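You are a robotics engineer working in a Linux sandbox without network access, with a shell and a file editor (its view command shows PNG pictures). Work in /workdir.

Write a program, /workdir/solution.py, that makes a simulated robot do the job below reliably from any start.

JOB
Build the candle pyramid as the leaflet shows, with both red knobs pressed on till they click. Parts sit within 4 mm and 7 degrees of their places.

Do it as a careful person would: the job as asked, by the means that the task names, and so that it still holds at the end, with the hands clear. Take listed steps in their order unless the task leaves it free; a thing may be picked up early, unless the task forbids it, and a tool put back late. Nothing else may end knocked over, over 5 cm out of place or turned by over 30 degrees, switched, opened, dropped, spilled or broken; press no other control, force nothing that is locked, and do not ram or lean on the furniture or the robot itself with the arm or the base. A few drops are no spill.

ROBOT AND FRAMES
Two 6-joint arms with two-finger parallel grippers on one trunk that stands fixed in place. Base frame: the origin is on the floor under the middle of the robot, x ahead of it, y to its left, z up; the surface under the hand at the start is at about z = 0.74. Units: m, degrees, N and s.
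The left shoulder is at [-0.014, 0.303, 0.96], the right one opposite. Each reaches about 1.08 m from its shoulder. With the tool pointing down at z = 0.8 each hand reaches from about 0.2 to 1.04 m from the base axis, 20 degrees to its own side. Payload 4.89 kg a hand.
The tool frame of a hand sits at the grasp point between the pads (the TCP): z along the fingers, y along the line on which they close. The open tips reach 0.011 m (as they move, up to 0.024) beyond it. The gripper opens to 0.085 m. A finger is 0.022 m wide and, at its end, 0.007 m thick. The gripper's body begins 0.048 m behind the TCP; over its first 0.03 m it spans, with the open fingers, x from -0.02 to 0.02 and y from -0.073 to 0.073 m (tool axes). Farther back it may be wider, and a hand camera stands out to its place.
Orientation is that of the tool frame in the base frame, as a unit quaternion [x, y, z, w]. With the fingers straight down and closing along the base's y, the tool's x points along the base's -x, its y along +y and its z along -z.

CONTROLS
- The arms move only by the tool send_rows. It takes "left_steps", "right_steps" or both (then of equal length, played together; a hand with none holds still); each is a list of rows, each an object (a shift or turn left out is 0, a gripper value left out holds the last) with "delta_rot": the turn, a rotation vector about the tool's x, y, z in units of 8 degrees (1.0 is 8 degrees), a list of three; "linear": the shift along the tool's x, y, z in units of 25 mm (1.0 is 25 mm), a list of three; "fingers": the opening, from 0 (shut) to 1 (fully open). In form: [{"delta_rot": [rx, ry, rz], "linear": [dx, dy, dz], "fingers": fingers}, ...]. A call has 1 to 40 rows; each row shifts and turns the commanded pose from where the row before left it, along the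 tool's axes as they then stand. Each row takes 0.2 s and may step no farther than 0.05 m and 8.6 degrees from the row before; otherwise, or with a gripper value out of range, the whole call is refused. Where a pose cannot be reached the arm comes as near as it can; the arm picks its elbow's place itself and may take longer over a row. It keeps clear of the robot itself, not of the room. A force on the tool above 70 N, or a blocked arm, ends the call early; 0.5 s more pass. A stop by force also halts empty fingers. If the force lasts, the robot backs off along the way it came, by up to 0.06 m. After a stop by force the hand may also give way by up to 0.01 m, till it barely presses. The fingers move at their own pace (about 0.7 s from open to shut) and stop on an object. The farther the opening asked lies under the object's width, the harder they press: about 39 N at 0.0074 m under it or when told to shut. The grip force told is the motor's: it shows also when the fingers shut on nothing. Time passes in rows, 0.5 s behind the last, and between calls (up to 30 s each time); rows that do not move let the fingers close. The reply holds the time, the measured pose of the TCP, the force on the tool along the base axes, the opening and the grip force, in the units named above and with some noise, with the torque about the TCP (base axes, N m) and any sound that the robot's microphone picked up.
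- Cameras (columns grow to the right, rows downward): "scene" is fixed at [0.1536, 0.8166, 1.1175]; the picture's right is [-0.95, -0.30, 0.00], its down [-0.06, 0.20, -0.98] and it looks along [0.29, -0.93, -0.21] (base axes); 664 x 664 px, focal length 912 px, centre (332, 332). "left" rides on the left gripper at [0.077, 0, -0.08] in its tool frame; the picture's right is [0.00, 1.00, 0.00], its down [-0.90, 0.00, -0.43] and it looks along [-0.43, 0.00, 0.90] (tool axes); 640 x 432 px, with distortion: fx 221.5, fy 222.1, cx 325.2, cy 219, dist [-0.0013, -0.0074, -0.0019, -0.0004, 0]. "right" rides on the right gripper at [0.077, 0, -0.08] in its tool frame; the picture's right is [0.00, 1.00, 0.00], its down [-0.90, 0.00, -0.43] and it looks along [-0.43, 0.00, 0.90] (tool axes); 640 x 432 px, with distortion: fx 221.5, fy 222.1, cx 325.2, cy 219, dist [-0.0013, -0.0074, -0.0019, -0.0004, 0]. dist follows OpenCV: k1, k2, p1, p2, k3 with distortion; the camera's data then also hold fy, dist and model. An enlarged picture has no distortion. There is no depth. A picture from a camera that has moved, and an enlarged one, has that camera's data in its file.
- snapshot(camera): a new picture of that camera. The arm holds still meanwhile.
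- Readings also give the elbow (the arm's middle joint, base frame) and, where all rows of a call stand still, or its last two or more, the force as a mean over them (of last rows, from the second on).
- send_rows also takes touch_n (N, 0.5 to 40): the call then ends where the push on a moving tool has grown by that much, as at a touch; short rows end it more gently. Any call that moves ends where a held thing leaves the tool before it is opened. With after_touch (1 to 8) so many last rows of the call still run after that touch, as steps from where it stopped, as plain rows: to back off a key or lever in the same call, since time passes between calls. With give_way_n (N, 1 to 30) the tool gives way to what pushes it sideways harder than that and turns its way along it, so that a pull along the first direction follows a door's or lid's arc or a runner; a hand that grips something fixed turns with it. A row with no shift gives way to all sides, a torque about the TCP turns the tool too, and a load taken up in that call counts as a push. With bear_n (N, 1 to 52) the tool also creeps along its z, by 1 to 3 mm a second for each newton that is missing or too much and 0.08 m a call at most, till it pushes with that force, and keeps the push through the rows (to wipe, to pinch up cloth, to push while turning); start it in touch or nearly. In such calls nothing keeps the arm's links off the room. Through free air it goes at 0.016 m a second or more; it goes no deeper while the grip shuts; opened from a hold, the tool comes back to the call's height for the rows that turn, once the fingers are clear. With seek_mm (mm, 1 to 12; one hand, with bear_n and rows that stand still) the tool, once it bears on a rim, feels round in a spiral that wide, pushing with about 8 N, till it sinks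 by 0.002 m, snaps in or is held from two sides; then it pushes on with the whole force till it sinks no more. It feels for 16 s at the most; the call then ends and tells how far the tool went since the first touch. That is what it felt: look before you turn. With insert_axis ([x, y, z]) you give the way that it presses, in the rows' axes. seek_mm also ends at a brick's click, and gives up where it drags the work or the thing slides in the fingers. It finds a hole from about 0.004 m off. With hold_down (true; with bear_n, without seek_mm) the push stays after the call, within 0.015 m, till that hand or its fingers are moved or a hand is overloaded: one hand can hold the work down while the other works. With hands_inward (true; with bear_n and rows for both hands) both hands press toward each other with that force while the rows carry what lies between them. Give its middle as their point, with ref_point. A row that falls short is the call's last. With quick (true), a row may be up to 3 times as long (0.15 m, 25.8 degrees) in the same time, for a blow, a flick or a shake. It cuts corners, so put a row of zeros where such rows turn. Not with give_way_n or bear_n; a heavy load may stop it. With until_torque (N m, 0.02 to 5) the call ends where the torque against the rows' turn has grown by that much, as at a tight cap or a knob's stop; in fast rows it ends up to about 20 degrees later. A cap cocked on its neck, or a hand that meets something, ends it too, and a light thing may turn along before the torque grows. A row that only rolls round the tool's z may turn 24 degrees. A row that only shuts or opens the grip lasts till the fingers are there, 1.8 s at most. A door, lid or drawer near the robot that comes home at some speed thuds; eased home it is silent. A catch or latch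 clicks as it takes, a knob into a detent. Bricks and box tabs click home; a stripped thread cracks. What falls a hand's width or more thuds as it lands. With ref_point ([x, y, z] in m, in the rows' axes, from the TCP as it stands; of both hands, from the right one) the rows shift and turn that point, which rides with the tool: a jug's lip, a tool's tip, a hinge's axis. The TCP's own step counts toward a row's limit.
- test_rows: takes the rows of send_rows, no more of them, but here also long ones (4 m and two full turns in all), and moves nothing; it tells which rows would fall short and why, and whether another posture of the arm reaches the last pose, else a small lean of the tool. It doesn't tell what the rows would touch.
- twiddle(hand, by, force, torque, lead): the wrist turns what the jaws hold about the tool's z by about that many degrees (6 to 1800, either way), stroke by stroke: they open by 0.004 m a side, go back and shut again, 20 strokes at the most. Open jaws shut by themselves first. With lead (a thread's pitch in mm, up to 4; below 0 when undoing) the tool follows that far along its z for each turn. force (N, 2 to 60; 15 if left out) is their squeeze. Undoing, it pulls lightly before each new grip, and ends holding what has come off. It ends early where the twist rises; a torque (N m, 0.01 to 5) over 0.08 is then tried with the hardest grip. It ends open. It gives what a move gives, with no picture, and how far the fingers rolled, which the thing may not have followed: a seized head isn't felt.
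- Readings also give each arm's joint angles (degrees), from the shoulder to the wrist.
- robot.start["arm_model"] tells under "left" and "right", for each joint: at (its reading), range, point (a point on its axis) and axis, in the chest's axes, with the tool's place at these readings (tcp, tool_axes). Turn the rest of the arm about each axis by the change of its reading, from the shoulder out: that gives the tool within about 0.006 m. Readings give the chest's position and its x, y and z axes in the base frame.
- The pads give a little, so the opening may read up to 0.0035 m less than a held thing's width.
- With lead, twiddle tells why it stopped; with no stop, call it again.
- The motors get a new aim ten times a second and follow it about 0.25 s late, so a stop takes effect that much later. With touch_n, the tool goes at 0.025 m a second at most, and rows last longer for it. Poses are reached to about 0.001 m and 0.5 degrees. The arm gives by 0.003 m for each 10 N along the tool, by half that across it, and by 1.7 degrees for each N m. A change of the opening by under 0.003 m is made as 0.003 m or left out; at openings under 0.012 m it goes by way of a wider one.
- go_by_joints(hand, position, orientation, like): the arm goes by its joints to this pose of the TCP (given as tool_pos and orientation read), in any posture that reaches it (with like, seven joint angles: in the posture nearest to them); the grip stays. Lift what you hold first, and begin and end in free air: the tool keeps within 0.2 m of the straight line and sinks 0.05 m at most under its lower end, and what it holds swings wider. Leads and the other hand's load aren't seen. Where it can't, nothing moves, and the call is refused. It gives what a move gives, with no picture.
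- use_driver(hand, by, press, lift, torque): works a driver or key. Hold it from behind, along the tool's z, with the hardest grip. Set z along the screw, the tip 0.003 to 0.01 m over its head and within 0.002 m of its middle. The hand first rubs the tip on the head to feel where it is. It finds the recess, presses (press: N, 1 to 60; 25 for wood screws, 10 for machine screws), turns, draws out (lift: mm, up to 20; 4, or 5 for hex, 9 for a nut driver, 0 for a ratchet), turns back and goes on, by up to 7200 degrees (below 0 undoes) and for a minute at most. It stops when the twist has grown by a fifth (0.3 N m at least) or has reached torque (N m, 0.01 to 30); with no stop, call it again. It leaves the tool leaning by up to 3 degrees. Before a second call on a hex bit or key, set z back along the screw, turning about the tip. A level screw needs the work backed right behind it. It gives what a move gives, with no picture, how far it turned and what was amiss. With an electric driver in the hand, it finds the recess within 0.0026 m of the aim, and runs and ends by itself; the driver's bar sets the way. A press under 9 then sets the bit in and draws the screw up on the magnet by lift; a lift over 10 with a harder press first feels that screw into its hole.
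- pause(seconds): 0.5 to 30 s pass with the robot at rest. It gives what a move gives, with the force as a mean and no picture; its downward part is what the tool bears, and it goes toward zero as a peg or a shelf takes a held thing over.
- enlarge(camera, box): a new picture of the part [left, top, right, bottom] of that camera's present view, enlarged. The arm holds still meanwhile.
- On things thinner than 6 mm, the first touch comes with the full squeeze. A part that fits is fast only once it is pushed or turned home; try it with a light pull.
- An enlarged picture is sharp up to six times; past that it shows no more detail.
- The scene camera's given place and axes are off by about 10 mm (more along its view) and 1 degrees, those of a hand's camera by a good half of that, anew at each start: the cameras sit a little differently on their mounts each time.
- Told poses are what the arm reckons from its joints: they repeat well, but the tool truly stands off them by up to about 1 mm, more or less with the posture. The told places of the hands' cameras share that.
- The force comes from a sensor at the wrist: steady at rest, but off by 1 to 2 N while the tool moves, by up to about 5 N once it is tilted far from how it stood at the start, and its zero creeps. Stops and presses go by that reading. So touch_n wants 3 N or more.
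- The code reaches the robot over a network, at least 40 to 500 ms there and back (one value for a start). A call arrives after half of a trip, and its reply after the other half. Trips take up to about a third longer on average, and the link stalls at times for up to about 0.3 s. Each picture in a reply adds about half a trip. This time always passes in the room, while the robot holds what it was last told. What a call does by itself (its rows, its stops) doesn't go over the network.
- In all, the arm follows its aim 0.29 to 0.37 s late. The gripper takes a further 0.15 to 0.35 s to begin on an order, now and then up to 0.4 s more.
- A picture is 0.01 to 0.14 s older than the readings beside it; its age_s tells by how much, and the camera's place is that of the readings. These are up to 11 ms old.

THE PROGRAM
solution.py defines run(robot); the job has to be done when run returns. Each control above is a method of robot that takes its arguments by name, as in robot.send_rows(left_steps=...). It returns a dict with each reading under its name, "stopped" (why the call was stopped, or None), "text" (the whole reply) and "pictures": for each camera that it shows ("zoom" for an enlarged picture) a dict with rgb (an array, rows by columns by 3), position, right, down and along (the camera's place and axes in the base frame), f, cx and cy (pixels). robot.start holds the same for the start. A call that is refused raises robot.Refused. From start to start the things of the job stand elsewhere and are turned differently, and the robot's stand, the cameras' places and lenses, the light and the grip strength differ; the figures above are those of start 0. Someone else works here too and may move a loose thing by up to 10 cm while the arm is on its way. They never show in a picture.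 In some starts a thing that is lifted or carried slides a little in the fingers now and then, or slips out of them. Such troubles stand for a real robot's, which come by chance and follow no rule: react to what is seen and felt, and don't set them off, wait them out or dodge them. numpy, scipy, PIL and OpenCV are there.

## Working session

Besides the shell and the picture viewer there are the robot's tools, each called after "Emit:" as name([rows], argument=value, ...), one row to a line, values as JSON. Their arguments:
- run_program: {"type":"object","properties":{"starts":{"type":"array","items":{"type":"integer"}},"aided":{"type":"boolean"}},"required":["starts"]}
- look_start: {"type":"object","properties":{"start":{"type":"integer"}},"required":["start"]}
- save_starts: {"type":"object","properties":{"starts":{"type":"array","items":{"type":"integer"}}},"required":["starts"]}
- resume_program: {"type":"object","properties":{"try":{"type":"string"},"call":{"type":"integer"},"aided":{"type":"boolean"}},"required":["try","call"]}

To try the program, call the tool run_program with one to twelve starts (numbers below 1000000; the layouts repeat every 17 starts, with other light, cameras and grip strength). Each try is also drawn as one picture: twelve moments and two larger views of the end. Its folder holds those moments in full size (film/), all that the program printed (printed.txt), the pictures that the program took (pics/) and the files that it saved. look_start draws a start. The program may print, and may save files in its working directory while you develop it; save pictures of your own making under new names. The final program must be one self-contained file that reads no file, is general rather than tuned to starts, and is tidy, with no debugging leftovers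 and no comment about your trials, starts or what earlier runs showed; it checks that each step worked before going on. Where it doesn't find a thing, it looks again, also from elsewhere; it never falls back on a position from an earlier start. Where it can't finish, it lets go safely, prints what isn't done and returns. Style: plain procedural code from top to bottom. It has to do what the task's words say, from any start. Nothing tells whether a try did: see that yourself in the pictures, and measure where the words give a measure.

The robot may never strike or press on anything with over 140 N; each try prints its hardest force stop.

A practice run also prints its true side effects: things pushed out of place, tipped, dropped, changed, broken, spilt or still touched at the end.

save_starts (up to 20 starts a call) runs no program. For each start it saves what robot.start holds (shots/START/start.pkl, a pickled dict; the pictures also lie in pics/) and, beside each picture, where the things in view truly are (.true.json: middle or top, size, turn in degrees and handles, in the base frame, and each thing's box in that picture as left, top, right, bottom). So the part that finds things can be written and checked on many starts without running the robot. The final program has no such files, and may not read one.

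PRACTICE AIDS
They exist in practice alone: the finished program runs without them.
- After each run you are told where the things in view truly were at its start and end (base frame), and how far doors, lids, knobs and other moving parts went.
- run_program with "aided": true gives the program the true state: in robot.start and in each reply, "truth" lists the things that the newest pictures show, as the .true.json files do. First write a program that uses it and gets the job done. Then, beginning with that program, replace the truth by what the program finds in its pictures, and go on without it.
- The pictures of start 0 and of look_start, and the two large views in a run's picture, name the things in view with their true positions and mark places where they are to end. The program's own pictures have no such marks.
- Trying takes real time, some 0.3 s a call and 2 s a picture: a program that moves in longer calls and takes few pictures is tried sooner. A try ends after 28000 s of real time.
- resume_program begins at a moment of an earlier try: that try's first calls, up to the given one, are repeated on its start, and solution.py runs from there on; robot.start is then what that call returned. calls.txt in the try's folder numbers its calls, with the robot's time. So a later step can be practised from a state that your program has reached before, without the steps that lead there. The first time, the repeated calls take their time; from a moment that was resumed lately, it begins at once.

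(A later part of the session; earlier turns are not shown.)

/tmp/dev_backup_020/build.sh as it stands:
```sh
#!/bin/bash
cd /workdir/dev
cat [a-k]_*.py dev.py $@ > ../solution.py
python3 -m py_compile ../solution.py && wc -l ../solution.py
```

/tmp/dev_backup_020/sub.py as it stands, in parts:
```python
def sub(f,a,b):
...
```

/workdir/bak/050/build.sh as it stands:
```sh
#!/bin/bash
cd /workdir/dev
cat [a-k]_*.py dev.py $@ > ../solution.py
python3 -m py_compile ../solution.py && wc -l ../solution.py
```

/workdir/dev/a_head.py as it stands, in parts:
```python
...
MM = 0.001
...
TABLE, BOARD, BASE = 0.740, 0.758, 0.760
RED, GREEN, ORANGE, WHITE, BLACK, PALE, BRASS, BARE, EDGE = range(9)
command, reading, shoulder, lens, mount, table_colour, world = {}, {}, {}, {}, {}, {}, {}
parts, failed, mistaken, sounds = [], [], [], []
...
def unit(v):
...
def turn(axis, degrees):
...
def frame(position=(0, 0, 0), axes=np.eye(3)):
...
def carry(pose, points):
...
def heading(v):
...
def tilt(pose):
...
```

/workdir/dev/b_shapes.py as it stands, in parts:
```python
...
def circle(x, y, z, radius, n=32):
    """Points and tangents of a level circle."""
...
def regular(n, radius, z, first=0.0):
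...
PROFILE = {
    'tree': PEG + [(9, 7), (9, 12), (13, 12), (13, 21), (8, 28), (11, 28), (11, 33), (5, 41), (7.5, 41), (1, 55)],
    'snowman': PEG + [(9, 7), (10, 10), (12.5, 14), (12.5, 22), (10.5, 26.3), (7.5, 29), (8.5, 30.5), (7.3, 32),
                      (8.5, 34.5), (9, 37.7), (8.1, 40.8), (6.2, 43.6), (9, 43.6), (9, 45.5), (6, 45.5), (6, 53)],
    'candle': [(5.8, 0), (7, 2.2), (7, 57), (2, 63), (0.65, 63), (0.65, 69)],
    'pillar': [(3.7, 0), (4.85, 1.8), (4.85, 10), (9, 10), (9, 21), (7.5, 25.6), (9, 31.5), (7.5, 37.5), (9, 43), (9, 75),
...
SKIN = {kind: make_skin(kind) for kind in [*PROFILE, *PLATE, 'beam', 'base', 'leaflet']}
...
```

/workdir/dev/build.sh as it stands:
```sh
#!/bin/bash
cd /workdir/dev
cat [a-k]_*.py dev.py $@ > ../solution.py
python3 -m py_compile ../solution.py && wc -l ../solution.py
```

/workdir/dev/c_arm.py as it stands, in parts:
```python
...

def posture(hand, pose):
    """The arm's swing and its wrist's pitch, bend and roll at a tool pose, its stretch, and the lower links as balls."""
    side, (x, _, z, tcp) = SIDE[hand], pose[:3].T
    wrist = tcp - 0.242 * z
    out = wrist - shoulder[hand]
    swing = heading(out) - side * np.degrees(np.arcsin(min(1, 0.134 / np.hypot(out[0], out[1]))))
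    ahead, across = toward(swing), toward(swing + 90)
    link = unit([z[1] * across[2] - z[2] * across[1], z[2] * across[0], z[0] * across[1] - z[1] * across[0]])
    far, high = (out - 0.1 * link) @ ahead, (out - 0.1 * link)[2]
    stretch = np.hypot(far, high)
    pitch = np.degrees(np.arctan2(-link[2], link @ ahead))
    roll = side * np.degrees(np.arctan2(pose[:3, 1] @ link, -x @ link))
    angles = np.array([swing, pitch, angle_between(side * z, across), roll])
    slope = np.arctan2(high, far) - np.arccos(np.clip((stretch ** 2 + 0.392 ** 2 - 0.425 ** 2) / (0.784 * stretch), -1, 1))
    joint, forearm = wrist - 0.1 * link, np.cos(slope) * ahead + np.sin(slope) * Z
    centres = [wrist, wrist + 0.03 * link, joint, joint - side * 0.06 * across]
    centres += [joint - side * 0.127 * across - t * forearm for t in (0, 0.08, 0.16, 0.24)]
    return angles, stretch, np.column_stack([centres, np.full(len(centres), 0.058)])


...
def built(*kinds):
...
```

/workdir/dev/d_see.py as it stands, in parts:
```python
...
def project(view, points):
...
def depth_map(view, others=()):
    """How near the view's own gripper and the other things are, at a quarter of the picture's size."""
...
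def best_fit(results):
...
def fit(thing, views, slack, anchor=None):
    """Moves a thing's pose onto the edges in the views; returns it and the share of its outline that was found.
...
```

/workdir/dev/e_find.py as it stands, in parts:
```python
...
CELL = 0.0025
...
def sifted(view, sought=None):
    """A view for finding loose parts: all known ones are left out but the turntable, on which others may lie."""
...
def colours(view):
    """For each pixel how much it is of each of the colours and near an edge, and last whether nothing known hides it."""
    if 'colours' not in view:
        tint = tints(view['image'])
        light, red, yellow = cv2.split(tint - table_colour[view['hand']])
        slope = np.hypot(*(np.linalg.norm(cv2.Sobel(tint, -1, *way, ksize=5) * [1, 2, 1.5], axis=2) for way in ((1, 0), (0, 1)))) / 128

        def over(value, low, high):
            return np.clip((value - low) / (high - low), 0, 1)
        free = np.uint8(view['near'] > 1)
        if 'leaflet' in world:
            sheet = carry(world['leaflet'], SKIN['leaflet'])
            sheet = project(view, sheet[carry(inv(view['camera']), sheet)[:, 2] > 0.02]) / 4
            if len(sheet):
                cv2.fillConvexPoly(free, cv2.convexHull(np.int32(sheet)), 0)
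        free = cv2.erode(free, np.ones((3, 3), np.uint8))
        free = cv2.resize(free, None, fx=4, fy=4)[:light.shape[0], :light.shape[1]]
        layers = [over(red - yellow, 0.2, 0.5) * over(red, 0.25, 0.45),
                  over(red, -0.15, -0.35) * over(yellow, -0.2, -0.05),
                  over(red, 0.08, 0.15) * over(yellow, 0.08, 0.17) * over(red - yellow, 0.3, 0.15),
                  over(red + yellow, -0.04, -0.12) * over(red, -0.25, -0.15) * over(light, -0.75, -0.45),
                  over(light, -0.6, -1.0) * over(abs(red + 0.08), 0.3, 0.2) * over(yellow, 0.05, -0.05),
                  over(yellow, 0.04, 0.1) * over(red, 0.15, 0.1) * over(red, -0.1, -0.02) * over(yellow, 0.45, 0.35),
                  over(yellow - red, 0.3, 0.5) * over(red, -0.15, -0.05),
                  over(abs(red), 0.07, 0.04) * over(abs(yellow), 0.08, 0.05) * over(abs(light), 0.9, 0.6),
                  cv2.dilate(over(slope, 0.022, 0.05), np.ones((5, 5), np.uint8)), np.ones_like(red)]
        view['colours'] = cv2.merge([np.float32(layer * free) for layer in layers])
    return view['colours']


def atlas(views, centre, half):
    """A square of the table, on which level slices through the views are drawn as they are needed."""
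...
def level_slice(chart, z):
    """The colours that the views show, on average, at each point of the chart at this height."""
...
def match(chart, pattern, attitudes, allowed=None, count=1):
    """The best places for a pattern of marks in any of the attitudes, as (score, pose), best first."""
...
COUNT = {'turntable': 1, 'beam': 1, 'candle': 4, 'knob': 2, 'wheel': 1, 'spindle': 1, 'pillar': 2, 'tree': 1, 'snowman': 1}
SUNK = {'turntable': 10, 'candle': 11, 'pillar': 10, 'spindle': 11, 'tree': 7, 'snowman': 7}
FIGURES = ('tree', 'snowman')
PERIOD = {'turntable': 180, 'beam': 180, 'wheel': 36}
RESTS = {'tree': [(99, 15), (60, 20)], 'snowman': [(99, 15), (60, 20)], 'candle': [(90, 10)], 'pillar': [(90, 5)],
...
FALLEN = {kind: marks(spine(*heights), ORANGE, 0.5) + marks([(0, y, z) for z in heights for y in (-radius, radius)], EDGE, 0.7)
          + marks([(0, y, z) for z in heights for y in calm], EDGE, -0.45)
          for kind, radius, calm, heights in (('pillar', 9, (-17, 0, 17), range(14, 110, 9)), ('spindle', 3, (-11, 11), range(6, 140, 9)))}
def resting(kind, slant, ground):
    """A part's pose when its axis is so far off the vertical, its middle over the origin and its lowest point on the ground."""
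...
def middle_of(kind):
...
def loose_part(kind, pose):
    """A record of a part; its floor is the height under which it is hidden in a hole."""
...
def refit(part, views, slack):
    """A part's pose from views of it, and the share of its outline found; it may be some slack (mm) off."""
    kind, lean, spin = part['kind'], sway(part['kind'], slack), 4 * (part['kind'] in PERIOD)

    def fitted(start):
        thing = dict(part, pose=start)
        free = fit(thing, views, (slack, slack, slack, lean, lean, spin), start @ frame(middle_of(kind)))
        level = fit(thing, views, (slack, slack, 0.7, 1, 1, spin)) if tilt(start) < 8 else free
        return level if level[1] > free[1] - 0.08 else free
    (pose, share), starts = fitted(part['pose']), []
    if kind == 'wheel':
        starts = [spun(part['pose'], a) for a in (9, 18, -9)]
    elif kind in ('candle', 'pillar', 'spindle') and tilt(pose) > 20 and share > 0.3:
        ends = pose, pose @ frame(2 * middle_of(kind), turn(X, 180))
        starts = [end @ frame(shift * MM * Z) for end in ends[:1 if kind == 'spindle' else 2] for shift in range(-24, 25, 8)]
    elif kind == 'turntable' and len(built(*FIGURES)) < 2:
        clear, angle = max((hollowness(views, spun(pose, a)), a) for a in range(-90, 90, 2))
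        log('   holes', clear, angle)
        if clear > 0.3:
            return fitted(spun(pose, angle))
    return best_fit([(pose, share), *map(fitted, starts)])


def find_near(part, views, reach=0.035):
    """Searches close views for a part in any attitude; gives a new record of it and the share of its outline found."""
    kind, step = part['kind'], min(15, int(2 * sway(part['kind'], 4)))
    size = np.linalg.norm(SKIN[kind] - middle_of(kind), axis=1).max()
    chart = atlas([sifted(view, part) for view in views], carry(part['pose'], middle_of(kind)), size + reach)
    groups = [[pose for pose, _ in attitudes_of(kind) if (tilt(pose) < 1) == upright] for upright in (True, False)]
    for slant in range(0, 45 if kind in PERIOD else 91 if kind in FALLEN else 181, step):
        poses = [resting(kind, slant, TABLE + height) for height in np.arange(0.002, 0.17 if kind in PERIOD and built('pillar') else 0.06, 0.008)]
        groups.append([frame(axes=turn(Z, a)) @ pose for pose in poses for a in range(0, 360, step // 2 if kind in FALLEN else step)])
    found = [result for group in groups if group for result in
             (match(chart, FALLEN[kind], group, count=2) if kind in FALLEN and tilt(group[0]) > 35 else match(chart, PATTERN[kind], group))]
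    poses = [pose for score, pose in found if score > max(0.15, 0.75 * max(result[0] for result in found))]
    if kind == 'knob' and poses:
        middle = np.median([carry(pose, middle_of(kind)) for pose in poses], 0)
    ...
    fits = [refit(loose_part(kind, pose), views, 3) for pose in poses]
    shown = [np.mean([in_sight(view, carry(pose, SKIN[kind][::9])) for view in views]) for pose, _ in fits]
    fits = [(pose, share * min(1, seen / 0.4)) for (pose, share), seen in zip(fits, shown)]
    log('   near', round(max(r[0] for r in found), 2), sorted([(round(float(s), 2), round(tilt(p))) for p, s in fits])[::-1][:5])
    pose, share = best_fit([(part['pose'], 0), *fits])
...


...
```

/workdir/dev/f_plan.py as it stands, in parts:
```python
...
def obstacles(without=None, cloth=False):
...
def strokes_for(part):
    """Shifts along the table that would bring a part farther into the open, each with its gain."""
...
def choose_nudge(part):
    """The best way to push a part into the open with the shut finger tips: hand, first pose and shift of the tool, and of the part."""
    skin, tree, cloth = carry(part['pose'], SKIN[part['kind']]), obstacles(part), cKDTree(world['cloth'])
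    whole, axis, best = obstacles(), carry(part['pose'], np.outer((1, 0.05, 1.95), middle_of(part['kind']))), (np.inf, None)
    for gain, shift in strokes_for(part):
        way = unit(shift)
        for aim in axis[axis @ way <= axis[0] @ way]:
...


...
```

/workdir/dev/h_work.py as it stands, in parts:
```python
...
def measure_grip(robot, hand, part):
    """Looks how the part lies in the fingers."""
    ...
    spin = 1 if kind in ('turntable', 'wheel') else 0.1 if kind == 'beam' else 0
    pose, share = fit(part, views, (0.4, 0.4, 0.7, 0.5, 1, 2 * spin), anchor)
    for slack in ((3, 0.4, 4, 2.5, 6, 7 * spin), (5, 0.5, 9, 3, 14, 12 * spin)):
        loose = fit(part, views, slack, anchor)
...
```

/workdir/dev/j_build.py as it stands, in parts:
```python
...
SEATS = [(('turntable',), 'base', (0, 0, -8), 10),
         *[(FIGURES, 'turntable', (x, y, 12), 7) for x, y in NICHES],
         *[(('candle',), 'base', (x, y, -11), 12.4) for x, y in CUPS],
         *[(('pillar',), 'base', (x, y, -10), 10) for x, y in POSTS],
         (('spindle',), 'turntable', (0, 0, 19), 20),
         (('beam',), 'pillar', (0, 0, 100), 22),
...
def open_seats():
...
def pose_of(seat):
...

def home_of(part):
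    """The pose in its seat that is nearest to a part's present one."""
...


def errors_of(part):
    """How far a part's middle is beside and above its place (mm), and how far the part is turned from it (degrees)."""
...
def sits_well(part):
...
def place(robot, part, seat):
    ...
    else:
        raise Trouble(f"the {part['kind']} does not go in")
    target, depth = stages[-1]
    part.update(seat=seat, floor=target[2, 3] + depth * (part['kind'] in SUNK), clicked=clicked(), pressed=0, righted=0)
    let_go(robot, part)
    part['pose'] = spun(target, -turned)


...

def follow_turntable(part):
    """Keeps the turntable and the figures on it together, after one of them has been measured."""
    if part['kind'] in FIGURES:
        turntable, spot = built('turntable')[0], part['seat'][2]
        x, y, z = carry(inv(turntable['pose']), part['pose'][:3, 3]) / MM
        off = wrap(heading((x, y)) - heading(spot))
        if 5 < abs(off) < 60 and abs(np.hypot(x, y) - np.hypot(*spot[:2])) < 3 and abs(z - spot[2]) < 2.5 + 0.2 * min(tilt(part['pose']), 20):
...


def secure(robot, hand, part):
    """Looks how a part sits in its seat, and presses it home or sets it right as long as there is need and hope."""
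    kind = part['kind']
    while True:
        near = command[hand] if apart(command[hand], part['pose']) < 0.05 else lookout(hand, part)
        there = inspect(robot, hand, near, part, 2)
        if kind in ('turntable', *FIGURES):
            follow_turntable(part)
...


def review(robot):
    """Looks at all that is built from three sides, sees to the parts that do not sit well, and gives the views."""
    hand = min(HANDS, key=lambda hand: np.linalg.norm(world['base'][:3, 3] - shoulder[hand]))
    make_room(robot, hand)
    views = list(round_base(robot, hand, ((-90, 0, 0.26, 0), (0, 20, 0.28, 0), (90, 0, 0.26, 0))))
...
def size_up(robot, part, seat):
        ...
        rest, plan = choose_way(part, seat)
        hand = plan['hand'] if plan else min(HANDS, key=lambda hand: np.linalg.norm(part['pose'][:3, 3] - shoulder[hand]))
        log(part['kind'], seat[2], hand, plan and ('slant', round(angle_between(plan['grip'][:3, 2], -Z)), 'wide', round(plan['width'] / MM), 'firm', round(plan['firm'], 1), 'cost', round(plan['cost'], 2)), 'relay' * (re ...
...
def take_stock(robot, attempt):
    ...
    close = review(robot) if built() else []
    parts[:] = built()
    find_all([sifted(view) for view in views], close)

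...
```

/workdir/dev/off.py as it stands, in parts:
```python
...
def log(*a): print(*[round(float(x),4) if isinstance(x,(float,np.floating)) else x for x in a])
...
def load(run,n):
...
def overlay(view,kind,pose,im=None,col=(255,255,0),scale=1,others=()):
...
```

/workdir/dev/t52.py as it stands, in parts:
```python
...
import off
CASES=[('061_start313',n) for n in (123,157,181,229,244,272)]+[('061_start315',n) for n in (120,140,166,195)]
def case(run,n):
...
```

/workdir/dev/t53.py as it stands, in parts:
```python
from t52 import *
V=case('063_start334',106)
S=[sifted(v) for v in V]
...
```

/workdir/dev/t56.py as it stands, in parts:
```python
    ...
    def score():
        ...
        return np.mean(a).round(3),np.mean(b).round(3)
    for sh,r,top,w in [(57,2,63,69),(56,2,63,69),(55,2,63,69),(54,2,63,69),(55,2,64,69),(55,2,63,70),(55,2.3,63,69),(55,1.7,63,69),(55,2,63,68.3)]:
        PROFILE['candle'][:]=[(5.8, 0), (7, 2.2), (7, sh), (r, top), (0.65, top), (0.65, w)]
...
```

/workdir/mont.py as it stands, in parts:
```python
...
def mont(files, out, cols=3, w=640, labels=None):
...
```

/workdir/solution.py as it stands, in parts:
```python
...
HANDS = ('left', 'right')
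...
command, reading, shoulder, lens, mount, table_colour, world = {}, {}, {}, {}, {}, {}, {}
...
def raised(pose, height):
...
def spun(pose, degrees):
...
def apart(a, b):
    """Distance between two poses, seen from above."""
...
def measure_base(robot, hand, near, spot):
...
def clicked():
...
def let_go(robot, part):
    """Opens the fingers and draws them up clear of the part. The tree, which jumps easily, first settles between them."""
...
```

```bash
cd /workdir/dev; python3 - <<'E'
s=open('t56.py').read()
a=s.index("    for sh,r,top,w in"); 
s=s[:a]+'''    for f,fz,sh,r,top,wr,w in eval(sys.argv[1]):
        PROFILE['candle'][:]=[(f, 0), (7, fz), (7, sh), (r, top), (wr, top), (wr, w)]
        print(f,fz,sh,r,top,wr,w,score(),flush=True)
'''
open('t56.py','w').write(s)
E
(timeout 560 python3 t56.py "[(5.8,2.2,56.3,2,63,.65,69),(5.8,2.2,55.7,2,63,.65,69),(5.8,2.2,56,2.3,63,.65,69),(5.8,2.2,56,1.7,63,.65,69),(5.8,2.2,56,2,63,.65,69.4),(5.8,2.2,56,2,63,.65,68.6)]" > o1.txt &
timeout 560 python3 t56.py "[(5.8,2.2,56,2,63,.6,69),(5.8,2.2,56,2,63,.7,69),(5.8,1.5,56,2,63,.65,69),(5.8,3,56,2,63,.65,69),(5.3,2.2,56,2,63,.65,69),(5.8,2.2,56,2,63.4,.65,69)]" > o2.txt; wait); cat o1.txt o2.txt
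```

```text
5.8 2.2 56.3 2 63 0.65 69 (np.float64(0.862), np.float64(0.883))
5.8 2.2 55.7 2 63 0.65 69 (np.float64(0.884), np.float64(0.897))
5.8 2.2 56 2.3 63 0.65 69 (np.float64(0.81), np.float64(0.891))
5.8 2.2 56 1.7 63 0.65 69 (np.float64(0.805), np.float64(0.908))
5.8 2.2 56 2 63 0.65 69.4 (np.float64(0.773), np.float64(0.885))
5.8 2.2 56 2 63 0.65 68.6 (np.float64(0.81), np.float64(0.873))
5.8 2.2 56 2 63 0.6 69 (np.float64(0.894), np.float64(0.906))
5.8 2.2 56 2 63 0.7 69 (np.float64(0.888), np.float64(0.918))
5.8 1.5 56 2 63 0.65 69 (np.float64(0.901), np.float64(0.913))
5.8 3 56 2 63 0.65 69 (np.float64(0.836), np.float64(0.919))
5.3 2.2 56 2 63 0.65 69 (np.float64(0.89), np.float64(0.92))
5.8 2.2 56 2 63.4 0.65 69 (np.float64(0.811), np.float64(0.9))
```

```bash
cd /workdir/dev; cat sub.py resume.sh; cat > /tmp/e.py <<'E'
from sub import *
sub('b_shapes.py',"[(5.8, 0), (7, 2.2), (7, 57),","[(5.8, 0), (7, 1.8), (7, 56),")
sub('e_find.py',"FIGURES = ('tree', 'snowman')\n","FIGURES, RODS = ('tree', 'snowman'), ('candle', 'pillar', 'spindle')\n")
sub('e_find.py',"""    elif kind in ('candle', 'pillar', 'spindle') and tilt(pose) > 20 and share > 0.3:
""","""    elif kind in RODS and tilt(pose) <= 20:
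        starts = [pose @ frame(shift * MM * Z) for shift in (-3, -1.5, 1.5, 3)]
    elif kind in RODS and share > 0.3:
""")
sub('e_find.py',"""        free = np.uint8(view['near'] > 1)
""","""        for z in (0, -20):
            rim = project(view, carry(world['base'], np.multiply(regular(8, 99.55, z, 22.5), MM))) if 'base' in world else np.zeros((1, 2))
            cv2.polylines(slope, [np.int32(np.clip(rim, -1e4, 1e4))], True, 0, 7)
        free = np.uint8(view['near'] > 1)
""")
sub('e_find.py',"""def find_near(part, views, reach=0.035):""",'''def borne(kind, pose, things):
    """Tells whether a part at this pose touches the table or these points on both sides of its middle."""
    skin = carry(pose, SKIN[kind][::3])
    touching = skin[(skin[:, 2] < TABLE + 0.005) | (things.query(skin, distance_upper_bound=0.006)[0] < 1)]
    along = (touching - carry(pose, middle_of(kind))) @ unit(pose[:3, 2] * [1, 1, 0])
    return (along < 0.012).any() and (along > -0.012).any()


def find_near(part, views, reach=0.035):''')
sub('e_find.py',"""    fits = [(pose, share * min(1, seen / 0.4)) for (pose, share), seen in zip(fits, shown)]
""","""    things = obstacles(part, cloth=True)
    fits = [(pose, share * min(1, seen / 0.4) * (1 if borne(kind, pose, things) else 0.6)) for (pose, share), seen in zip(fits, shown)]
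""")
sub('h_work.py',"""    pose, share = fit(part, views, (0.4, 0.4, 0.7, 0.5, 1, 2 * spin), anchor)
""","""    starts = [dict(part, pose=part['pose'] @ frame(shift * MM * Z)) for shift in ((0, -1.5, 1.5, -3, 3) if kind in RODS else (0,))]
    pose, share = best_fit([fit(start, views, (0.4, 0.4, 0.7, 0.5, 1, 2 * spin), anchor) for start in starts])
""")
E
PYTHONPATH=. python3 /tmp/e.py; grep -n "cloth'\]" *_*.py | head -20; cat g_start.py | sed -n 60,108p
```

```text
def sub(f,a,b):
    s=open(f).read(); assert s.count(a)==1,(f,s.count(a),a); open(f,'w').write(s.replace(a,b))
def func(f,name,new):
    import re
    s=open(f).read(); m=re.search(r'^def '+name+r'\(.*?(?=^\S|\Z)',s[s.index('def '+name+'('):].replace('\ndef ','\n\0def ').replace('\0',''),re.S|re.M)
    i=s.index('def '+name+'('); n=re.search(r'\n\n\n+(?=\S)',s[i:]); j=i+n.start() if n else len(s.rstrip())
    open(f,'w').write(s[:i]+new.strip('\n')+s[j:])
#!/bin/bash
# usage: resume.sh run:call [run:call ...] [extra.py]
cd /workdir/dev
python3 - "$@" > /tmp/resume.py <<'P'
import base64,sys
print('RESUME =',[base64.b64encode(open('/workdir/runs/%s/state%s.pkl'%tuple(a.split(':')),'rb').read()).decode() for a in sys.argv[1:] if ':' in a])
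for a in sys.argv[1:]:
    if ':' not in a: print(open(a).read())
P
./build.sh /tmp/resume.py
e_find.py:383:    world['cloth'] = find_cloth(chart)
f_plan.py:20:    return cKDTree(np.vstack(points + [world['cloth']] * cloth))
f_plan.py:182:    tree, cloth = obstacles(), cKDTree(world['cloth'])
f_plan.py:198:    tree, cloth = obstacles(part), cKDTree(world['cloth'])
f_plan.py:280:    skin, tree, cloth = carry(part['pose'], SKIN[part['kind']]), obstacles(part), cKDTree(world['cloth'])
i_hands.py:174:    tree, cloth = obstacles(), cKDTree(world['cloth'])
j_build.py:78:        if placing_risk(part, target, depth, 0.005, obstacles(), cKDTree(world['cloth'])) < np.inf:
        errors = [inv(base) @ np.mean(offsets[hand], 0) @ told @ nudged(CAMERA, x[:6]) @ local for told, local in seen]
        errors = [np.r_[e[:3, 3] / 0.00015, Rotation.from_matrix(e[:3, :3]).as_rotvec(degrees=True) / [0.12, 0.12, 0.06]] for e in errors]
        return np.r_[np.ravel(errors), x[:3] / 0.007, x[3:6] / 0.01, x[8] / 0.0005]
    while len(seen) >= 4:
        result = least_squares(misfit, np.zeros(10), loss='soft_l1', f_scale=2, x_scale='jac')
        errors = np.sqrt(np.mean(result.fun[:-7].reshape(-1, 6) ** 2, axis=1))
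        log('mount', hand, len(seen), result.x[:3] / MM, np.degrees(result.x[3:6]), world['base'][:3, 3], heading(world['base'][:3, 0]), errors)
        if errors.max() < 5:
            mount[hand], world['base'] = nudged(CAMERA, result.x[:6]), nudged(level, np.r_[result.x[6:9], 0, 0, result.x[9]])
            world['calibrated'].append(hand)
            return
        del seen[errors.argmax()]
    raise Trouble(f'the views of the {hand} camera do not agree on where the base is')


def overview(robot, hand, attempt):
    """Whole pictures from above this hand's side of the base, from other places at each attempt."""
    middle, views = world['base'][:3, 3], []
    for angle, far, lean in ((0, 0.06, 0), (30, 0.28, 12), (80, 0.32, 4), (125, 0.26, -8)):
        spot = middle + far * toward(heading(-middle) + SIDE[hand] * angle) + min(attempt, 1) * 0.07 * toward(137 * attempt)
        yaw = heading(spot - shoulder[hand]) - 10 * SIDE[hand]
        poses = [frame([*(spot - pull * toward(yaw))[:2], 1.05], pointing(yaw, lean + 100 * pull)) for pull in (0, 0.04, 0.08, 0.12, 0.16)]
        if fly_to_any(robot, hand, [pose for pose in poses if reachable(hand, pose, 0.01)]):
            views.append(look(robot, hand))
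            if 'back' not in world:
                find_boards(views)
    return views


def survey(robot, attempt):
    """Finds the base and makes sure of the cameras; gives views of the whole table."""
    views = []
    if len(world['calibrated']) < 2:
        world['base'] = seek_base(robot)
    for hand in ('right', 'left'):
        make_room(robot, hand)
        if hand not in world['calibrated']:
            calibrate(robot, hand)
        seen = overview(robot, hand, attempt)
        log('overview', hand, [v['n'] for v in seen])
        views += seen
    pose = find_base(views)
    if pose is None:
        raise Trouble('the base was not found')
    if apart(pose, world['base']) > 0.002 or angle_between(pose[:3, 0], world['base'][:3, 0]) > 1:
        move_base(frame([*pose[:2, 3], BASE], turn(Z, heading(pose[:3, 0]))))
    for hand in HANDS:
        learn_table_colour(hand, [view for view in views if view['hand'] == hand])
    return views
```

```bash
cd /workdir/dev; grep -n "calibrated" *_*.py; cat > /tmp/e.py <<'E'
from sub import *
sub('e_find.py',"""        for z in (0, -20):
            rim = project(view, carry(world['base'], np.multiply(regular(8, 99.55, z, 22.5), MM))) if 'base' in world else np.zeros((1, 2))
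            cv2.polylines(slope, [np.int32(np.clip(rim, -1e4, 1e4))], True, 0, 7)
""","""        if 'base' in world:
            rims = [np.int32(project(view, carry(world['base'], np.multiply(regular(8, 99.55, z, 22.5), MM)))) for z in (0, -20)]
            cv2.polylines(slope, rims, True, 0, 2 + int(0.005 * view['f'] / np.linalg.norm((view['camera'] - world['base'])[:3, 3])))
""")
E
PYTHONPATH=. python3 /tmp/e.py
cat > t57.py <<'E'
from t52 import *
import off
C=[('063_start334',n,'spindle') for n in (106,123,140,158)]+[('061_start313',n,'pillar') for n in (123,157,229,244,272)]+[('061_start315',n,'pillar') for n in (120,140,166,195)]+[('063_start341',174,'spindle'),('063_start342',108,'pillar'),('061_start313',44,'snowman'),('061_start313',181,'tree'),('063_start336',111,'tree'),('063_start336',140,'snowman'),('063_start336',168,'snowman'),('063_start336',215,'snowman'),('063_start341',122,'candle')]
off.log=lambda *a:None
ims=[]
for run,n,k in C[int(sys.argv[1])::2]:
    V=case(run,n); world['cloth']=np.zeros((0,3))
    parts[:]=[p for p in parts if not(p['kind']==k and k in FIGURES)]
    V=[dict(v,near=depth_map(v,parts)) for v in V]
    t=time.time(); p,s=find_near(loose_part(k,world['base']),V,0.1)
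    print(run,n,k,round(s,2),carry(p['pose'],middle_of(k)).round(3),round(tilt(p['pose'])),round(time.time()-t),flush=True)
    cv2.imwrite(f'/tmp/c_{C.index((run,n,k)):02d}.png',overlay(V[1],k,p['pose'])[:,130:830])
E
sed -i "s/world\['calibrated'\] = \[\]/world.update(calibrated=[], cloth=np.zeros((0, 3)))/" g_start.py; grep -n "calibrated" g_start.py | head -2
(timeout 570 python3 t57.py 0 > o1.txt 2>&1 & timeout 570 python3 t57.py 1 > o2.txt 2>&1; wait); cat o1.txt o2.txt | sort
```

```text
g_start.py:9:    world.update(cloth=np.zeros((0, 3)), calibrated=[])
g_start.py:69:            world['calibrated'].append(hand)
g_start.py:92:    if len(world['calibrated']) < 2:
g_start.py:96:        if hand not in world['calibrated']:
9:    world.update(cloth=np.zeros((0, 3)), calibrated=[])
69:            world['calibrated'].append(hand)
061_start313 123 pillar 0.94 [ 0.683 -0.004  0.763] 74 39
061_start313 157 pillar 0.28 [ 0.726 -0.046  0.829] 63 27
061_start313 181 tree 0.82 [0.697 0.119 0.793] 20 4
061_start313 229 pillar 0.94 [0.655 0.116 0.772] 95 43
061_start313 244 pillar 0.92 [0.655 0.116 0.772] 95 46
061_start313 272 pillar 0.94 [0.655 0.116 0.773] 95 51
061_start313 44 snowman 0.83 [0.745 0.226 0.751] 99 5
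061_start315 120 pillar 0.89 [0.681 0.056 0.779] 90 23
061_start315 140 pillar 0.89 [0.681 0.056 0.779] 91 40
061_start315 166 pillar 0.87 [0.68  0.067 0.779] 90 50
061_start315 195 pillar 0.92 [0.68  0.067 0.779] 90 46
063_start334 106 spindle 0.45 [0.772 0.023 0.799] 55 24
063_start334 123 spindle 0.43 [0.665 0.054 0.812] 39 31
063_start334 140 spindle 0.5 [0.666 0.05  0.821] 31 25
063_start334 158 spindle 0.62 [0.787 0.148 0.832] 10 26
063_start336 111 tree 0.72 [ 0.455 -0.341  0.782] 101 6
063_start336 140 snowman 0.32 [ 0.483 -0.354  0.8  ] 0 4
063_start336 168 snowman 0.35 [ 0.515 -0.348  0.785] 28 5
063_start336 215 snowman 0.8 [ 0.539 -0.292  0.772] 100 3
063_start341 122 candle 0.77 [0.66  0.053 0.806] 1 23
063_start341 174 spindle 0.83 [0.497 0.026 0.755] 99 29
063_start342 108 pillar 0.37 [0.73  0.026 0.799] 30 14
```

```bash
cd /workdir/dev; cat > t53.py <<'E'
from t52 import *
ims=[]
for n in (106,158):
    V=case('063_start334',n)
    S=[sifted(v) for v in V]
    ch=atlas(S,world['base'][:3,3],0.17)
    mid=np.array([0.6882,0.0437,0.7706])
    P=frame(mid,turn(Z,-51.7)@turn(Y,83.6))@frame(-middle_of('spindle'))
    pat=np.array(FALLEN['spindle']); pts=carry(P,pat[:,:3]*MM)
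    val=np.array([level_slice(ch,p[2])[int(c)][tuple(np.round((p[:2]-ch['corner'])/CELL).astype(int))]/255 for p,c in zip(pts,pat[:,3])])
    for w in np.unique(pat[:,4]): print(w,val[pat[:,4]==w].round(1),val[pat[:,4]==w].mean())
    print((val*pat[:,4]).sum())
    for sl in (72,81,90):
        g=[frame(axes=turn(Z,a))@resting('spindle',sl,TABLE+h) for h in np.arange(0.002,0.06,0.008) for a in range(0,360,4)]
        r=match(ch,FALLEN['spindle'],g,count=4)
        print(sl,[(round(s,2),carry(p,middle_of('spindle')).round(3).tolist(),round(heading(p[:3,2]))) for s,p in r])
    for k in (EDGE,ORANGE):
        im=cv2.resize(np.dstack([level_slice(ch,0.772)[k]]*3),None,fx=5,fy=5,interpolation=0)
        for p in pts[:15]: cv2.circle(im,tuple(np.int32((p[:2]-ch['corner'])/CELL*5+2.5)[::-1].tolist()),2,(0,0,255),-1)
        ims.append(im)
mont(ims,'/workdir/v/m.png',4,480)
E
python3 t53.py
```

```text
-0.015000000000000001 [0.3 0.1 0.2 0.6 0.6 0.7 0.5 0.5 0.7 0.8 0.  0.6 0.  0.9 0.  0.8 0.3 0.  0.4 0.1 0.  0.  0.  0.  0.  0.4 0.  0.9 0.8 0.7] 0.3658823529411765
0.02333333333333333 [0.9 0.9 0.5 0.3 0.5 0.6 0.4 0.9 0.8 0.9 0.  0.8 0.  0.  0.  0.  0.8 0.8 0.8 0.8 0.  0.  0.  0.  0.  0.  0.  0.8 0.9 0.8] 0.4273202614379086
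0.03333333333333333 [0.6 0.7 0.6 0.8 0.7 0.  0.  0.  0.8 0.8 0.  0.  0.  0.8 0.9] 0.44235294117647056
0.3556535947712418
72 [(0.68, [0.716, 0.105, 0.767], -152), (0.64, [0.771, 0.015, 0.775], 24), (0.62, [0.751, 0.005, 0.767], 24), (0.62, [0.736, 0.115, 0.767], -160)]
81 [(0.68, [0.714, 0.098, 0.757], 36), (0.66, [0.734, 0.115, 0.757], -148), (0.65, [0.766, 0.013, 0.773], 28), (0.63, [0.696, 0.088, 0.757], 36)]
90 [(0.71, [0.716, 0.103, 0.762], -148), (0.64, [0.694, 0.088, 0.762], -148), (0.62, [0.736, 0.115, 0.762], 32), (0.61, [0.769, 0.013, 0.786], -152)]
-0.015000000000000001 [0.4 0.  0.3 0.5 0.7 0.7 0.6 0.5 0.7 0.7 0.  0.5 0.  0.8 0.  0.8 0.4 0.  0.4 0.2 0.  0.  0.  0.  0.  0.3 0.  0.9 0.8 0.8] 0.3649673202614379
0.02333333333333333 [0.9 0.7 0.5 0.3 0.5 0.6 0.4 0.9 0.8 0.9 0.  0.8 0.  0.  0.  0.  0.8 0.8 0.8 0.8 0.  0.  0.  0.  0.  0.  0.  0.8 0.9 0.9] 0.42758169934640533
0.03333333333333333 [0.6 0.6 0.6 0.7 0.7 0.1 0.  0.  0.8 0.8 0.  0.  0.  0.8 0.9] 0.4339869281045752
0.3520653594771242
72 [(0.68, [0.716, 0.105, 0.767], -152), (0.65, [0.779, 0.018, 0.767], -160), (0.62, [0.754, 0.005, 0.767], 24), (0.61, [0.696, 0.098, 0.767], 24)]
81 [(0.68, [0.711, 0.1, 0.765], -148), (0.66, [0.734, 0.115, 0.757], -148), (0.63, [0.759, 0.01, 0.773], 32), (0.62, [0.781, 0.02, 0.773], 24)]
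90 [(0.7, [0.716, 0.103, 0.762], -148), (0.65, [0.736, 0.115, 0.762], 32), (0.64, [0.699, 0.09, 0.762], 36), (0.62, [0.761, 0.008, 0.77], -156)]
```

View /workdir/v/m.png

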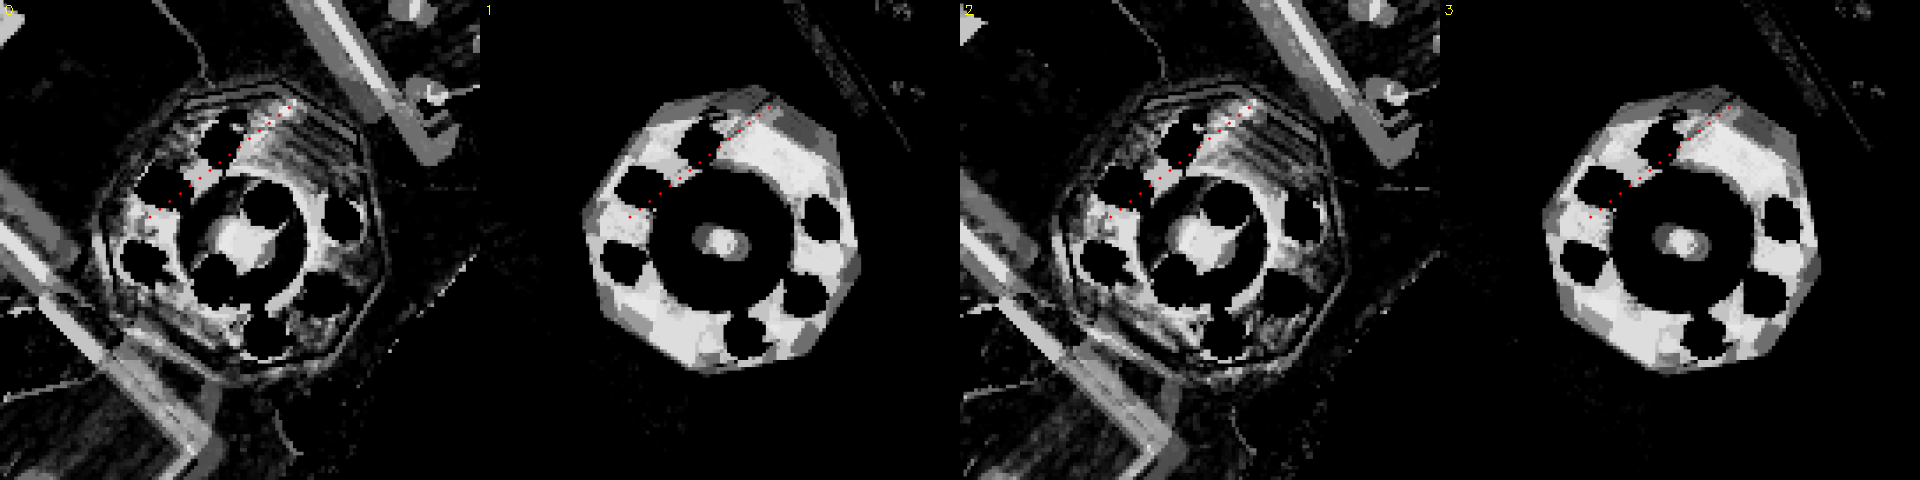

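```bash
cd /workdir/dev; cat > /tmp/e.py <<'E'
from sub import *
sub('e_find.py',"""        if 'base' in world:
            rims = [np.int32(project(view, carry(world['base'], np.multiply(regular(8, 99.55, z, 22.5), MM)))) for z in (0, -20)]
            cv2.polylines(slope, rims, True, 0, 2 + int(0.005 * view['f'] / np.linalg.norm((view['camera'] - world['base'])[:3, 3])))
""","")
sub('e_find.py',"""        poses = [resting(kind, slant, TABLE + height) for height in np.arange(0.002, 0.17 if kind in PERIOD and built('pillar') else 0.06, 0.008)]
""","""        poses = [resting(kind, slant, TABLE + height) for height in np.arange(0.002, highest, 0.008)]
""")
sub('e_find.py',"""    for slant in range(0, 45 if kind in PERIOD""","""    highest = 0.17 if kind in (*PERIOD, 'knob') and built('pillar') else 0.06
    for slant in range(0, 45 if kind in PERIOD""")
sub('c_arm.py',"""def posture(hand, pose):""",'''def nearer_hand(pose):
    return min(HANDS, key=lambda hand: np.linalg.norm(pose[:3, 3] - shoulder[hand]))


def posture(hand, pose):''')
sub('j_build.py',"""    hand = min(HANDS, key=lambda hand: np.linalg.norm(world['base'][:3, 3] - shoulder[hand]))
""","""    hand = nearer_hand(world['base'])
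""")
sub('j_build.py',"""min(HANDS, key=lambda hand: np.linalg.norm(part['pose'][:3, 3] - shoulder[hand]))""","nearer_hand(part['pose'])")
sub('j_build.py',"""def home_of(part):""",'''def seated(kind, seat):
    """What is noted of a part as it comes into a seat."""
    return dict(kind=kind, seat=seat, floor=pose_of(seat)[2, 3] + seat[3] * MM * (kind in SUNK), clicked=False, pressed=0, righted=0)


def home_of(part):''')
sub('j_build.py',"""    target, depth = stages[-1]
    part.update(seat=seat, floor=target[2, 3] + depth * (part['kind'] in SUNK), clicked=clicked(), pressed=0, righted=0)
    let_go(robot, part)
    part['pose'] = spun(target, -turned)
""","""    part.update(seated(part['kind'], seat), clicked=clicked())
    let_go(robot, part)
    part['pose'] = spun(stages[-1][0], -turned)
""")
sub('j_build.py',"""            follow_turntable(part)
        aside""","""            follow_turntable(part)
        elif there and part['seat'][1] == 'base' and not sits_well(part):
            pose = part['pose']
            measure_base(robot, hand, near, pose[:3, 3])
            part['pose'] = pose
        aside""")
sub('j_build.py',"""def review(robot):""",'''def recheck(robot, hand, part):
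    """Secures a part; one that has left its seat is a loose part again."""
    try:
        secure(robot, hand, part)
    except Trouble:
        if 'seat' in part:
            raise


def review(robot):''')
sub('j_build.py',"""            try:
                secure(robot, hand, part)
            except Trouble:
                if 'seat' in part:
                    raise
    return views
""",'''            recheck(robot, hand, part)
    return views


def adopt(robot, views):
    """Looks for parts that have dropped into their seats, and counts them as built."""
    for seat, kind in [(seat, kind) for seat in open_seats() for kind in seat[0]]:
        if seat in open_seats() and len(built(kind)) < COUNT[kind] and (seat[1] == 'base' or built(seat[1])):
            part, shown = seated(kind, seat), [dict(view, near=depth_map(view, built())) for view in views]
            part['pose'], share = best_fit([refit(dict(part, pose=raised(pose_of(seat), up * MM)), shown, 3) for up in np.arange(0, seat[3], 5)])
            log('  adopt', kind, seat[2], share, np.array(errors_of(part)))
            if share > 0.6 and errors_of(part)[0] < 8:
                parts[:] = [kept for kept in parts if 'seat' in kept or apart(kept['pose'], part['pose']) > 0.02] + [part]
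                recheck(robot, nearer_hand(world['base']), part)
''')
sub('j_build.py',"""    parts[:] = built()
    find_all""","""    if close:
        adopt(robot, close)
    parts[:] = built()
    find_all""")
E
PYTHONPATH=. python3 /tmp/e.py; ./build.sh; python3 lint.py ../solution.py
cat > t58.py <<'E'
from t52 import *
import off,re
off.recheck=lambda *a:print('      ADOPTED')
off.recheck.__globals__
import builtins
C=[]
for f in sorted(glob.glob('/workdir/runs/06[123]*/log.txt')):
    ns=[int(x) for x in re.findall(r'\] review \[(\d+), \d+, \d+\]',open(f).read())]
    C+=[(f.split('/')[-2],n) for n in ns[:4]]
C+=[('063_start336',285),('063_start341',234),('063_start338',103)]
G=adopt.__globals__; G['recheck']=lambda *a:None
for run,n in C[int(sys.argv[1])::2]:
    V=case(run,n)
    for p in parts: p['seat']=next(s for s in SEATS if s[0]==p['seat'][0] and s[2][:2]==p['seat'][2][:2])
    out=[]; G['log']=lambda *a:out.append(f'{a[1][:4]}:{a[3]:.2f}'+(f'!{a[4].round(1)}' if a[3]>0.5 else '')) if 'adopt' in a[0] else None
    t=time.time(); adopt(None,V); print(run,n,round(time.time()-t),' '.join(out),flush=True)
E
(timeout 570 python3 t58.py 0 > o1.txt 2>&1 & timeout 570 python3 t58.py 1 > o2.txt 2>&1; wait); cat o1.txt o2.txt | sort
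```

```text
2122 ../solution.py
unused globals {'os'}
061_start313 123 19 pill:0.17 pill:0.13 spin:0.13
061_start313 157 19 pill:0.21 pill:0.13 spin:0.21
061_start313 44 52 tree:0.13 snow:0.12 tree:0.13 snow:0.11 cand:0.38 cand:0.19 cand:0.21 cand:0.21 pill:0.20 pill:0.16 spin:0.12
061_start313 83 41 cand:0.30 cand:0.21 cand:0.24 pill:0.14 pill:0.29 spin:0.14
061_start315 120 17 pill:0.24 spin:0.21 beam:0.18 knob:0.33 knob:0.18
061_start315 140 20 tree:0.15 pill:0.21 spin:0.21 beam:0.20 knob:0.34 knob:0.20
061_start315 50 48 tree:0.07 cand:0.25 cand:0.20 cand:0.29 cand:0.32 pill:0.20 pill:0.12 spin:0.11
061_start315 94 24 cand:0.27 pill:0.17 pill:0.21 spin:0.12
062_start317 104 12 spin:0.19 beam:0.25 knob:0.20 knob:0.32
062_start317 116 13 spin:0.23 beam:0.21 knob:0.23 knob:0.31
062_start317 119 13 spin:0.20 beam:0.26 knob:0.22 knob:0.33
062_start317 94 18 pill:0.14 spin:0.20 beam:0.19 knob:0.17 knob:0.35
062_start319 127 9 whee:0.18
062_start319 88 12 spin:0.30 beam:0.31 knob:0.20 knob:0.21
062_start321 137 9 whee:0.19
062_start321 97 12 spin:0.25 beam:0.22 knob:0.17 knob:0.24
062_start322 132 9 whee:0.13
062_start322 93 13 spin:0.21 beam:0.23 knob:0.13 knob:0.17
062_start324 129 9 whee:0.18
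062_start324 90 12 spin:0.24 beam:0.24 knob:0.29 knob:0.19
062_start325 101 13 spin:0.21 beam:0.23 knob:0.16 knob:0.14
062_start325 140 9 whee:0.15
063_start334 106 13 spin:0.23 beam:0.26 knob:0.26 knob:0.33
063_start334 109 13 spin:0.22 beam:0.28 knob:0.34 knob:0.37
063_start334 123 13 spin:0.25 beam:0.30 knob:0.28 knob:0.34
063_start334 94 12 spin:0.29 beam:0.26 knob:0.24 knob:0.36
063_start336 111 13 beam:0.22 knob:0.17 knob:0.17 whee:0.14
063_start336 140 14 tree:0.12 beam:0.19 knob:0.19 knob:0.19 whee:0.12
063_start336 168 23 tree:0.38 snow:0.67![1.3 0.4 0.6] tree:0.08 pill:0.16 beam:0.26 knob:0.14 knob:0.23 whee:0.13
063_start336 285 6 knob:0.68![0.3 0.3 0.1] whee:0.11
063_start336 93 12 spin:0.26 beam:0.21 knob:0.14 knob:0.23
063_start338 103 26 cand:0.81![ 2.5 -0.8  6.4] cand:0.37 cand:0.21 pill:0.15 pill:0.13 spin:0.17
063_start338 103 42 cand:0.81![ 2.5 -0.8  6.4] cand:0.37 cand:0.21 pill:0.15 pill:0.13 spin:0.17
063_start338 128 44 tree:0.16 cand:0.83![ 1.  -0.3  4.7] cand:0.26 cand:0.19 pill:0.13 pill:0.16 spin:0.12
063_start338 146 47 tree:0.19 snow:0.19 tree:0.08 snow:0.08 cand:0.28 cand:0.18 cand:0.88![ 1.3 -0.7  0.7] pill:0.17 pill:0.15 spin:0.24
063_start338 88 42 cand:0.78![ 2.  -0.5  5.1] cand:0.26 cand:0.21 pill:0.15 pill:0.15 spin:0.09
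063_start339 100 34 cand:0.26 cand:0.30 pill:0.20 pill:0.18 spin:0.24
063_start339 78 34 cand:0.95![1.4 7.9 1.7] cand:0.35 pill:0.15 pill:0.19 spin:0.21
063_start341 122 28 cand:0.21 pill:0.17 pill:0.17 spin:0.27
063_start341 137 16 cand:0.30 pill:0.16 pill:0.16 spin:0.25
063_start341 161 12 spin:0.20 beam:0.16 knob:0.26 knob:0.12
063_start341 234 9 knob:0.78![0.1 1.  0.9] knob:0.15 whee:0.09
063_start341 53 41 tree:0.14 cand:0.17 cand:0.21 cand:0.15 cand:0.29 pill:0.18 pill:0.11 spin:0.14
063_start342 108 12 pill:0.17 spin:0.18 beam:0.18 knob:0.23 knob:0.11
063_start342 118 12 spin:0.17 beam:0.19 knob:0.17 knob:0.11
063_start342 158 6 knob:0.15 whee:0.11
063_start342 169 9 knob:0.19 whee:0.12
```

```bash
cd /workdir/runs; grep -H -B2 "\] nudge " 0[3-6]*/log.txt | grep -E "inspect|again|nudge " | grep -v 063_start33[89] | sed -E 's/\/log.txt//; s/moved \[[^]]*\]//' | cut -c1-150 | head -40; cd ../dev; python3 - <<'E'
from off import *
run='063_start338'
for ns in ((63,64),(70,71),(68,69),(75,76),(78,79)):
    V=[load(run,n) for n in ns]; th=V[0]['thing']
    p,s=refit(th,V,4); print(ns,round(s,2),p[:3,3],round(tilt(p),1))
G=measure_grip.__globals__
for n in (67,74,77):
    v=load(run,n); part=v['thing']; G['look']=lambda *a,**k:v; reading['right']['width']=0.014
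    measure_grip(None,'right',part)
E
```

```text
(63, 64) 0.98 [0.4198 0.2126 0.7462] 0.2
(70, 71) 0.87 [0.4706 0.164  0.7467] 0.3
(68, 69) 0.85 [ 0.6427 -0.0195  0.7493] 0.2
(75, 76) 0.93 [0.7031 0.0626 0.7491] 4.0
(78, 79) 0.96 [0.6991 0.0641 0.749 ] 5.2
   grip 67 0.9279 0.9189
  grip 67 share 0.9279 shift [ 0.1337 -0.0098  0.5837] foot [-0.2991 -0.2054  0.5719] turn [-0.1964  0.6354 -0.    ]
   grip 74 0.9038 0.7583
  grip 74 share 0.9038 shift [ 0.114  -0.1271  3.0882] foot [0.2165 0.0032 3.0773] turn [ 0.237  -0.1347 -0.    ]
   grip 77 0.8182 0.6455
  grip 77 share 0.8182 shift [ 0.4359 -0.0007  2.9699] foot [-0.0954 -0.052   2.9843] turn [-0.1196  0.94   -0.    ]grep: 063_start339: Is a directory
```

```bash
cd /workdir/runs; grep -H -B2 "\] nudge " 0[3-6]*/log.txt | grep -E "inspect|again|nudge " | grep -v "063_start33[89]" | sed -E 's/\/log.txt//; s/moved \[[^]]*\]//' | cut -c1-130 | head -30; cat /workdir/dev/extra.py 2>/dev/null | head; grep -o "^DROPS.*" 063_start334/solution.py
```

```text
061_start315-[1562|994]   inspect pillar [198, 199] share 0.78  at [0.65 0.01 0.78] tilt 90.65
061_start315:[1562|994] nudge pillar left [0.73 0.11 0.8 ] [ 0.  0. -1.] [-73.3   26.68   0.  ]
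061_start315-[1607|1013]   again pillar [202, 203] share 0.5  tilt 171.37
061_start315:[1607|1013] nudge pillar left [0.62 0.12 0.78] [ 0.37 -0.21 -0.91] [82.69 30.1   0.  ]
063_start336-[904|641]   inspect tree [118, 119] share 0.7  at [ 0.46 -0.31  0.79] tilt 99.56
063_start336:[904|641] nudge tree right [ 0.47 -0.37  0.82] [ 0.  0. -1.] [-54.    93.53   0.  ]
DROPS = {(0.746,0.06): [('spindle',0,1),('knob',0,1),('wheel',0,3)], (0.483,-0.324): [('beam',0,1),('knob',1,3)],
```

```bash
cd /workdir/dev; grep -A4 "^DROPS" ../runs/063_start334/solution.py; cat > /tmp/e.py <<'E'
from sub import *
sub('j_build.py',"share > 0.6 and errors_of","share > 0.55 and errors_of")
sub('f_plan.py',"""    for gain, shift in strokes_for(part):
""","""    for gain, shift in () if part['floor'] else strokes_for(part):
""")
sub('f_plan.py',"""The best way to push a part into the open with the shut finger tips:""","""The best way to push a part that is in no hole into the open with the shut finger tips:""")
E
PYTHONPATH=. python3 /tmp/e.py; grep -n "floor" *_*.py | cut -c1-170
```

```text
DROPS = {(0.746,0.06): [('spindle',0,1),('knob',0,1),('wheel',0,3)], (0.483,-0.324): [('beam',0,1),('knob',1,3)],
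 (0.631,0.053): [('pillar',0,1),('spindle',0,3),('wheel',0,1)], (0.65,0.023): [('candle',2,3),('pillar',1,3),('beam',0,5)],
 (0.639,0.068): [('tree',0,3),('candle',3,1),('knob',0,3),('spindle',0,2)], (0.729,0.023): [('turntable',0,3),('snowman',0,3),('pillar',1,2),('knob',1,2),('wheel',0,2)]}

_look2, LOOKS, PLAN = look, {}, []
d_see.py:100:    shown = in_sight(view, points) & (points[:, 2] > thing.get('floor', 0))
e_find.py:244:    """A record of a part; its floor is the height under which it is hidden in a hole."""
e_find.py:245:    return dict(kind=kind, pose=pose, floor=(pose[2, 3] + SUNK[kind] * MM) * (tilt(pose) < 8) if kind in SUNK else 0)
f_plan.py:282:    for gain, shift in () if part['floor'] else strokes_for(part):
f_plan.py:286:            back, floor = ((aim - ahead) @ way).max() + 0.016, skin[:, 2].min() + 0.002
f_plan.py:291:                for height in np.arange(floor, ahead[:, 2].max() - 0.004, 0.004) if cost < best[0] and reachable(hand, tool) else ():
f_plan.py:293:                    total = cost + 80 * (height - floor) + risk(hand, first, 0, 0.04, whole, cloth)
h_work.py:36:    return points[points[:, 2] > part.get('floor', 0)]
i_hands.py:18:            part.update(hand=hand, grip=shifted(plan['grip'], offset), width=plan['width'], turned=plan['turned'], floor=0, came_from=part['pose'])
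j_build.py:31:    return dict(kind=kind, seat=seat, floor=pose_of(seat)[2, 3] + seat[3] * MM * (kind in SUNK), clicked=False, pressed=0, righted=0)
j_build.py:103:    plan, floor, home = choose_grasp(part, part['pose'], 0, hands=[hand]), part['floor'], home_of(part)
j_build.py:108:    part['floor'] = floor
```

```bash
cd /workdir/dev; cat > /tmp/drops.py <<'E'
DROPS = {(0.631,0.053): [('pillar',0,3),('wheel',0,3)], (0.65,0.023): [('candle',2,3),('beam',0,7)],
 (0.639,0.068): [('knob',0,3),('wheel',0,1)], (0.483,-0.324): [('spindle',0,3),('knob',1,3)]}
E
./build.sh /tmp/drops.py drop.py
```

```text
2139 ../solution.py
```

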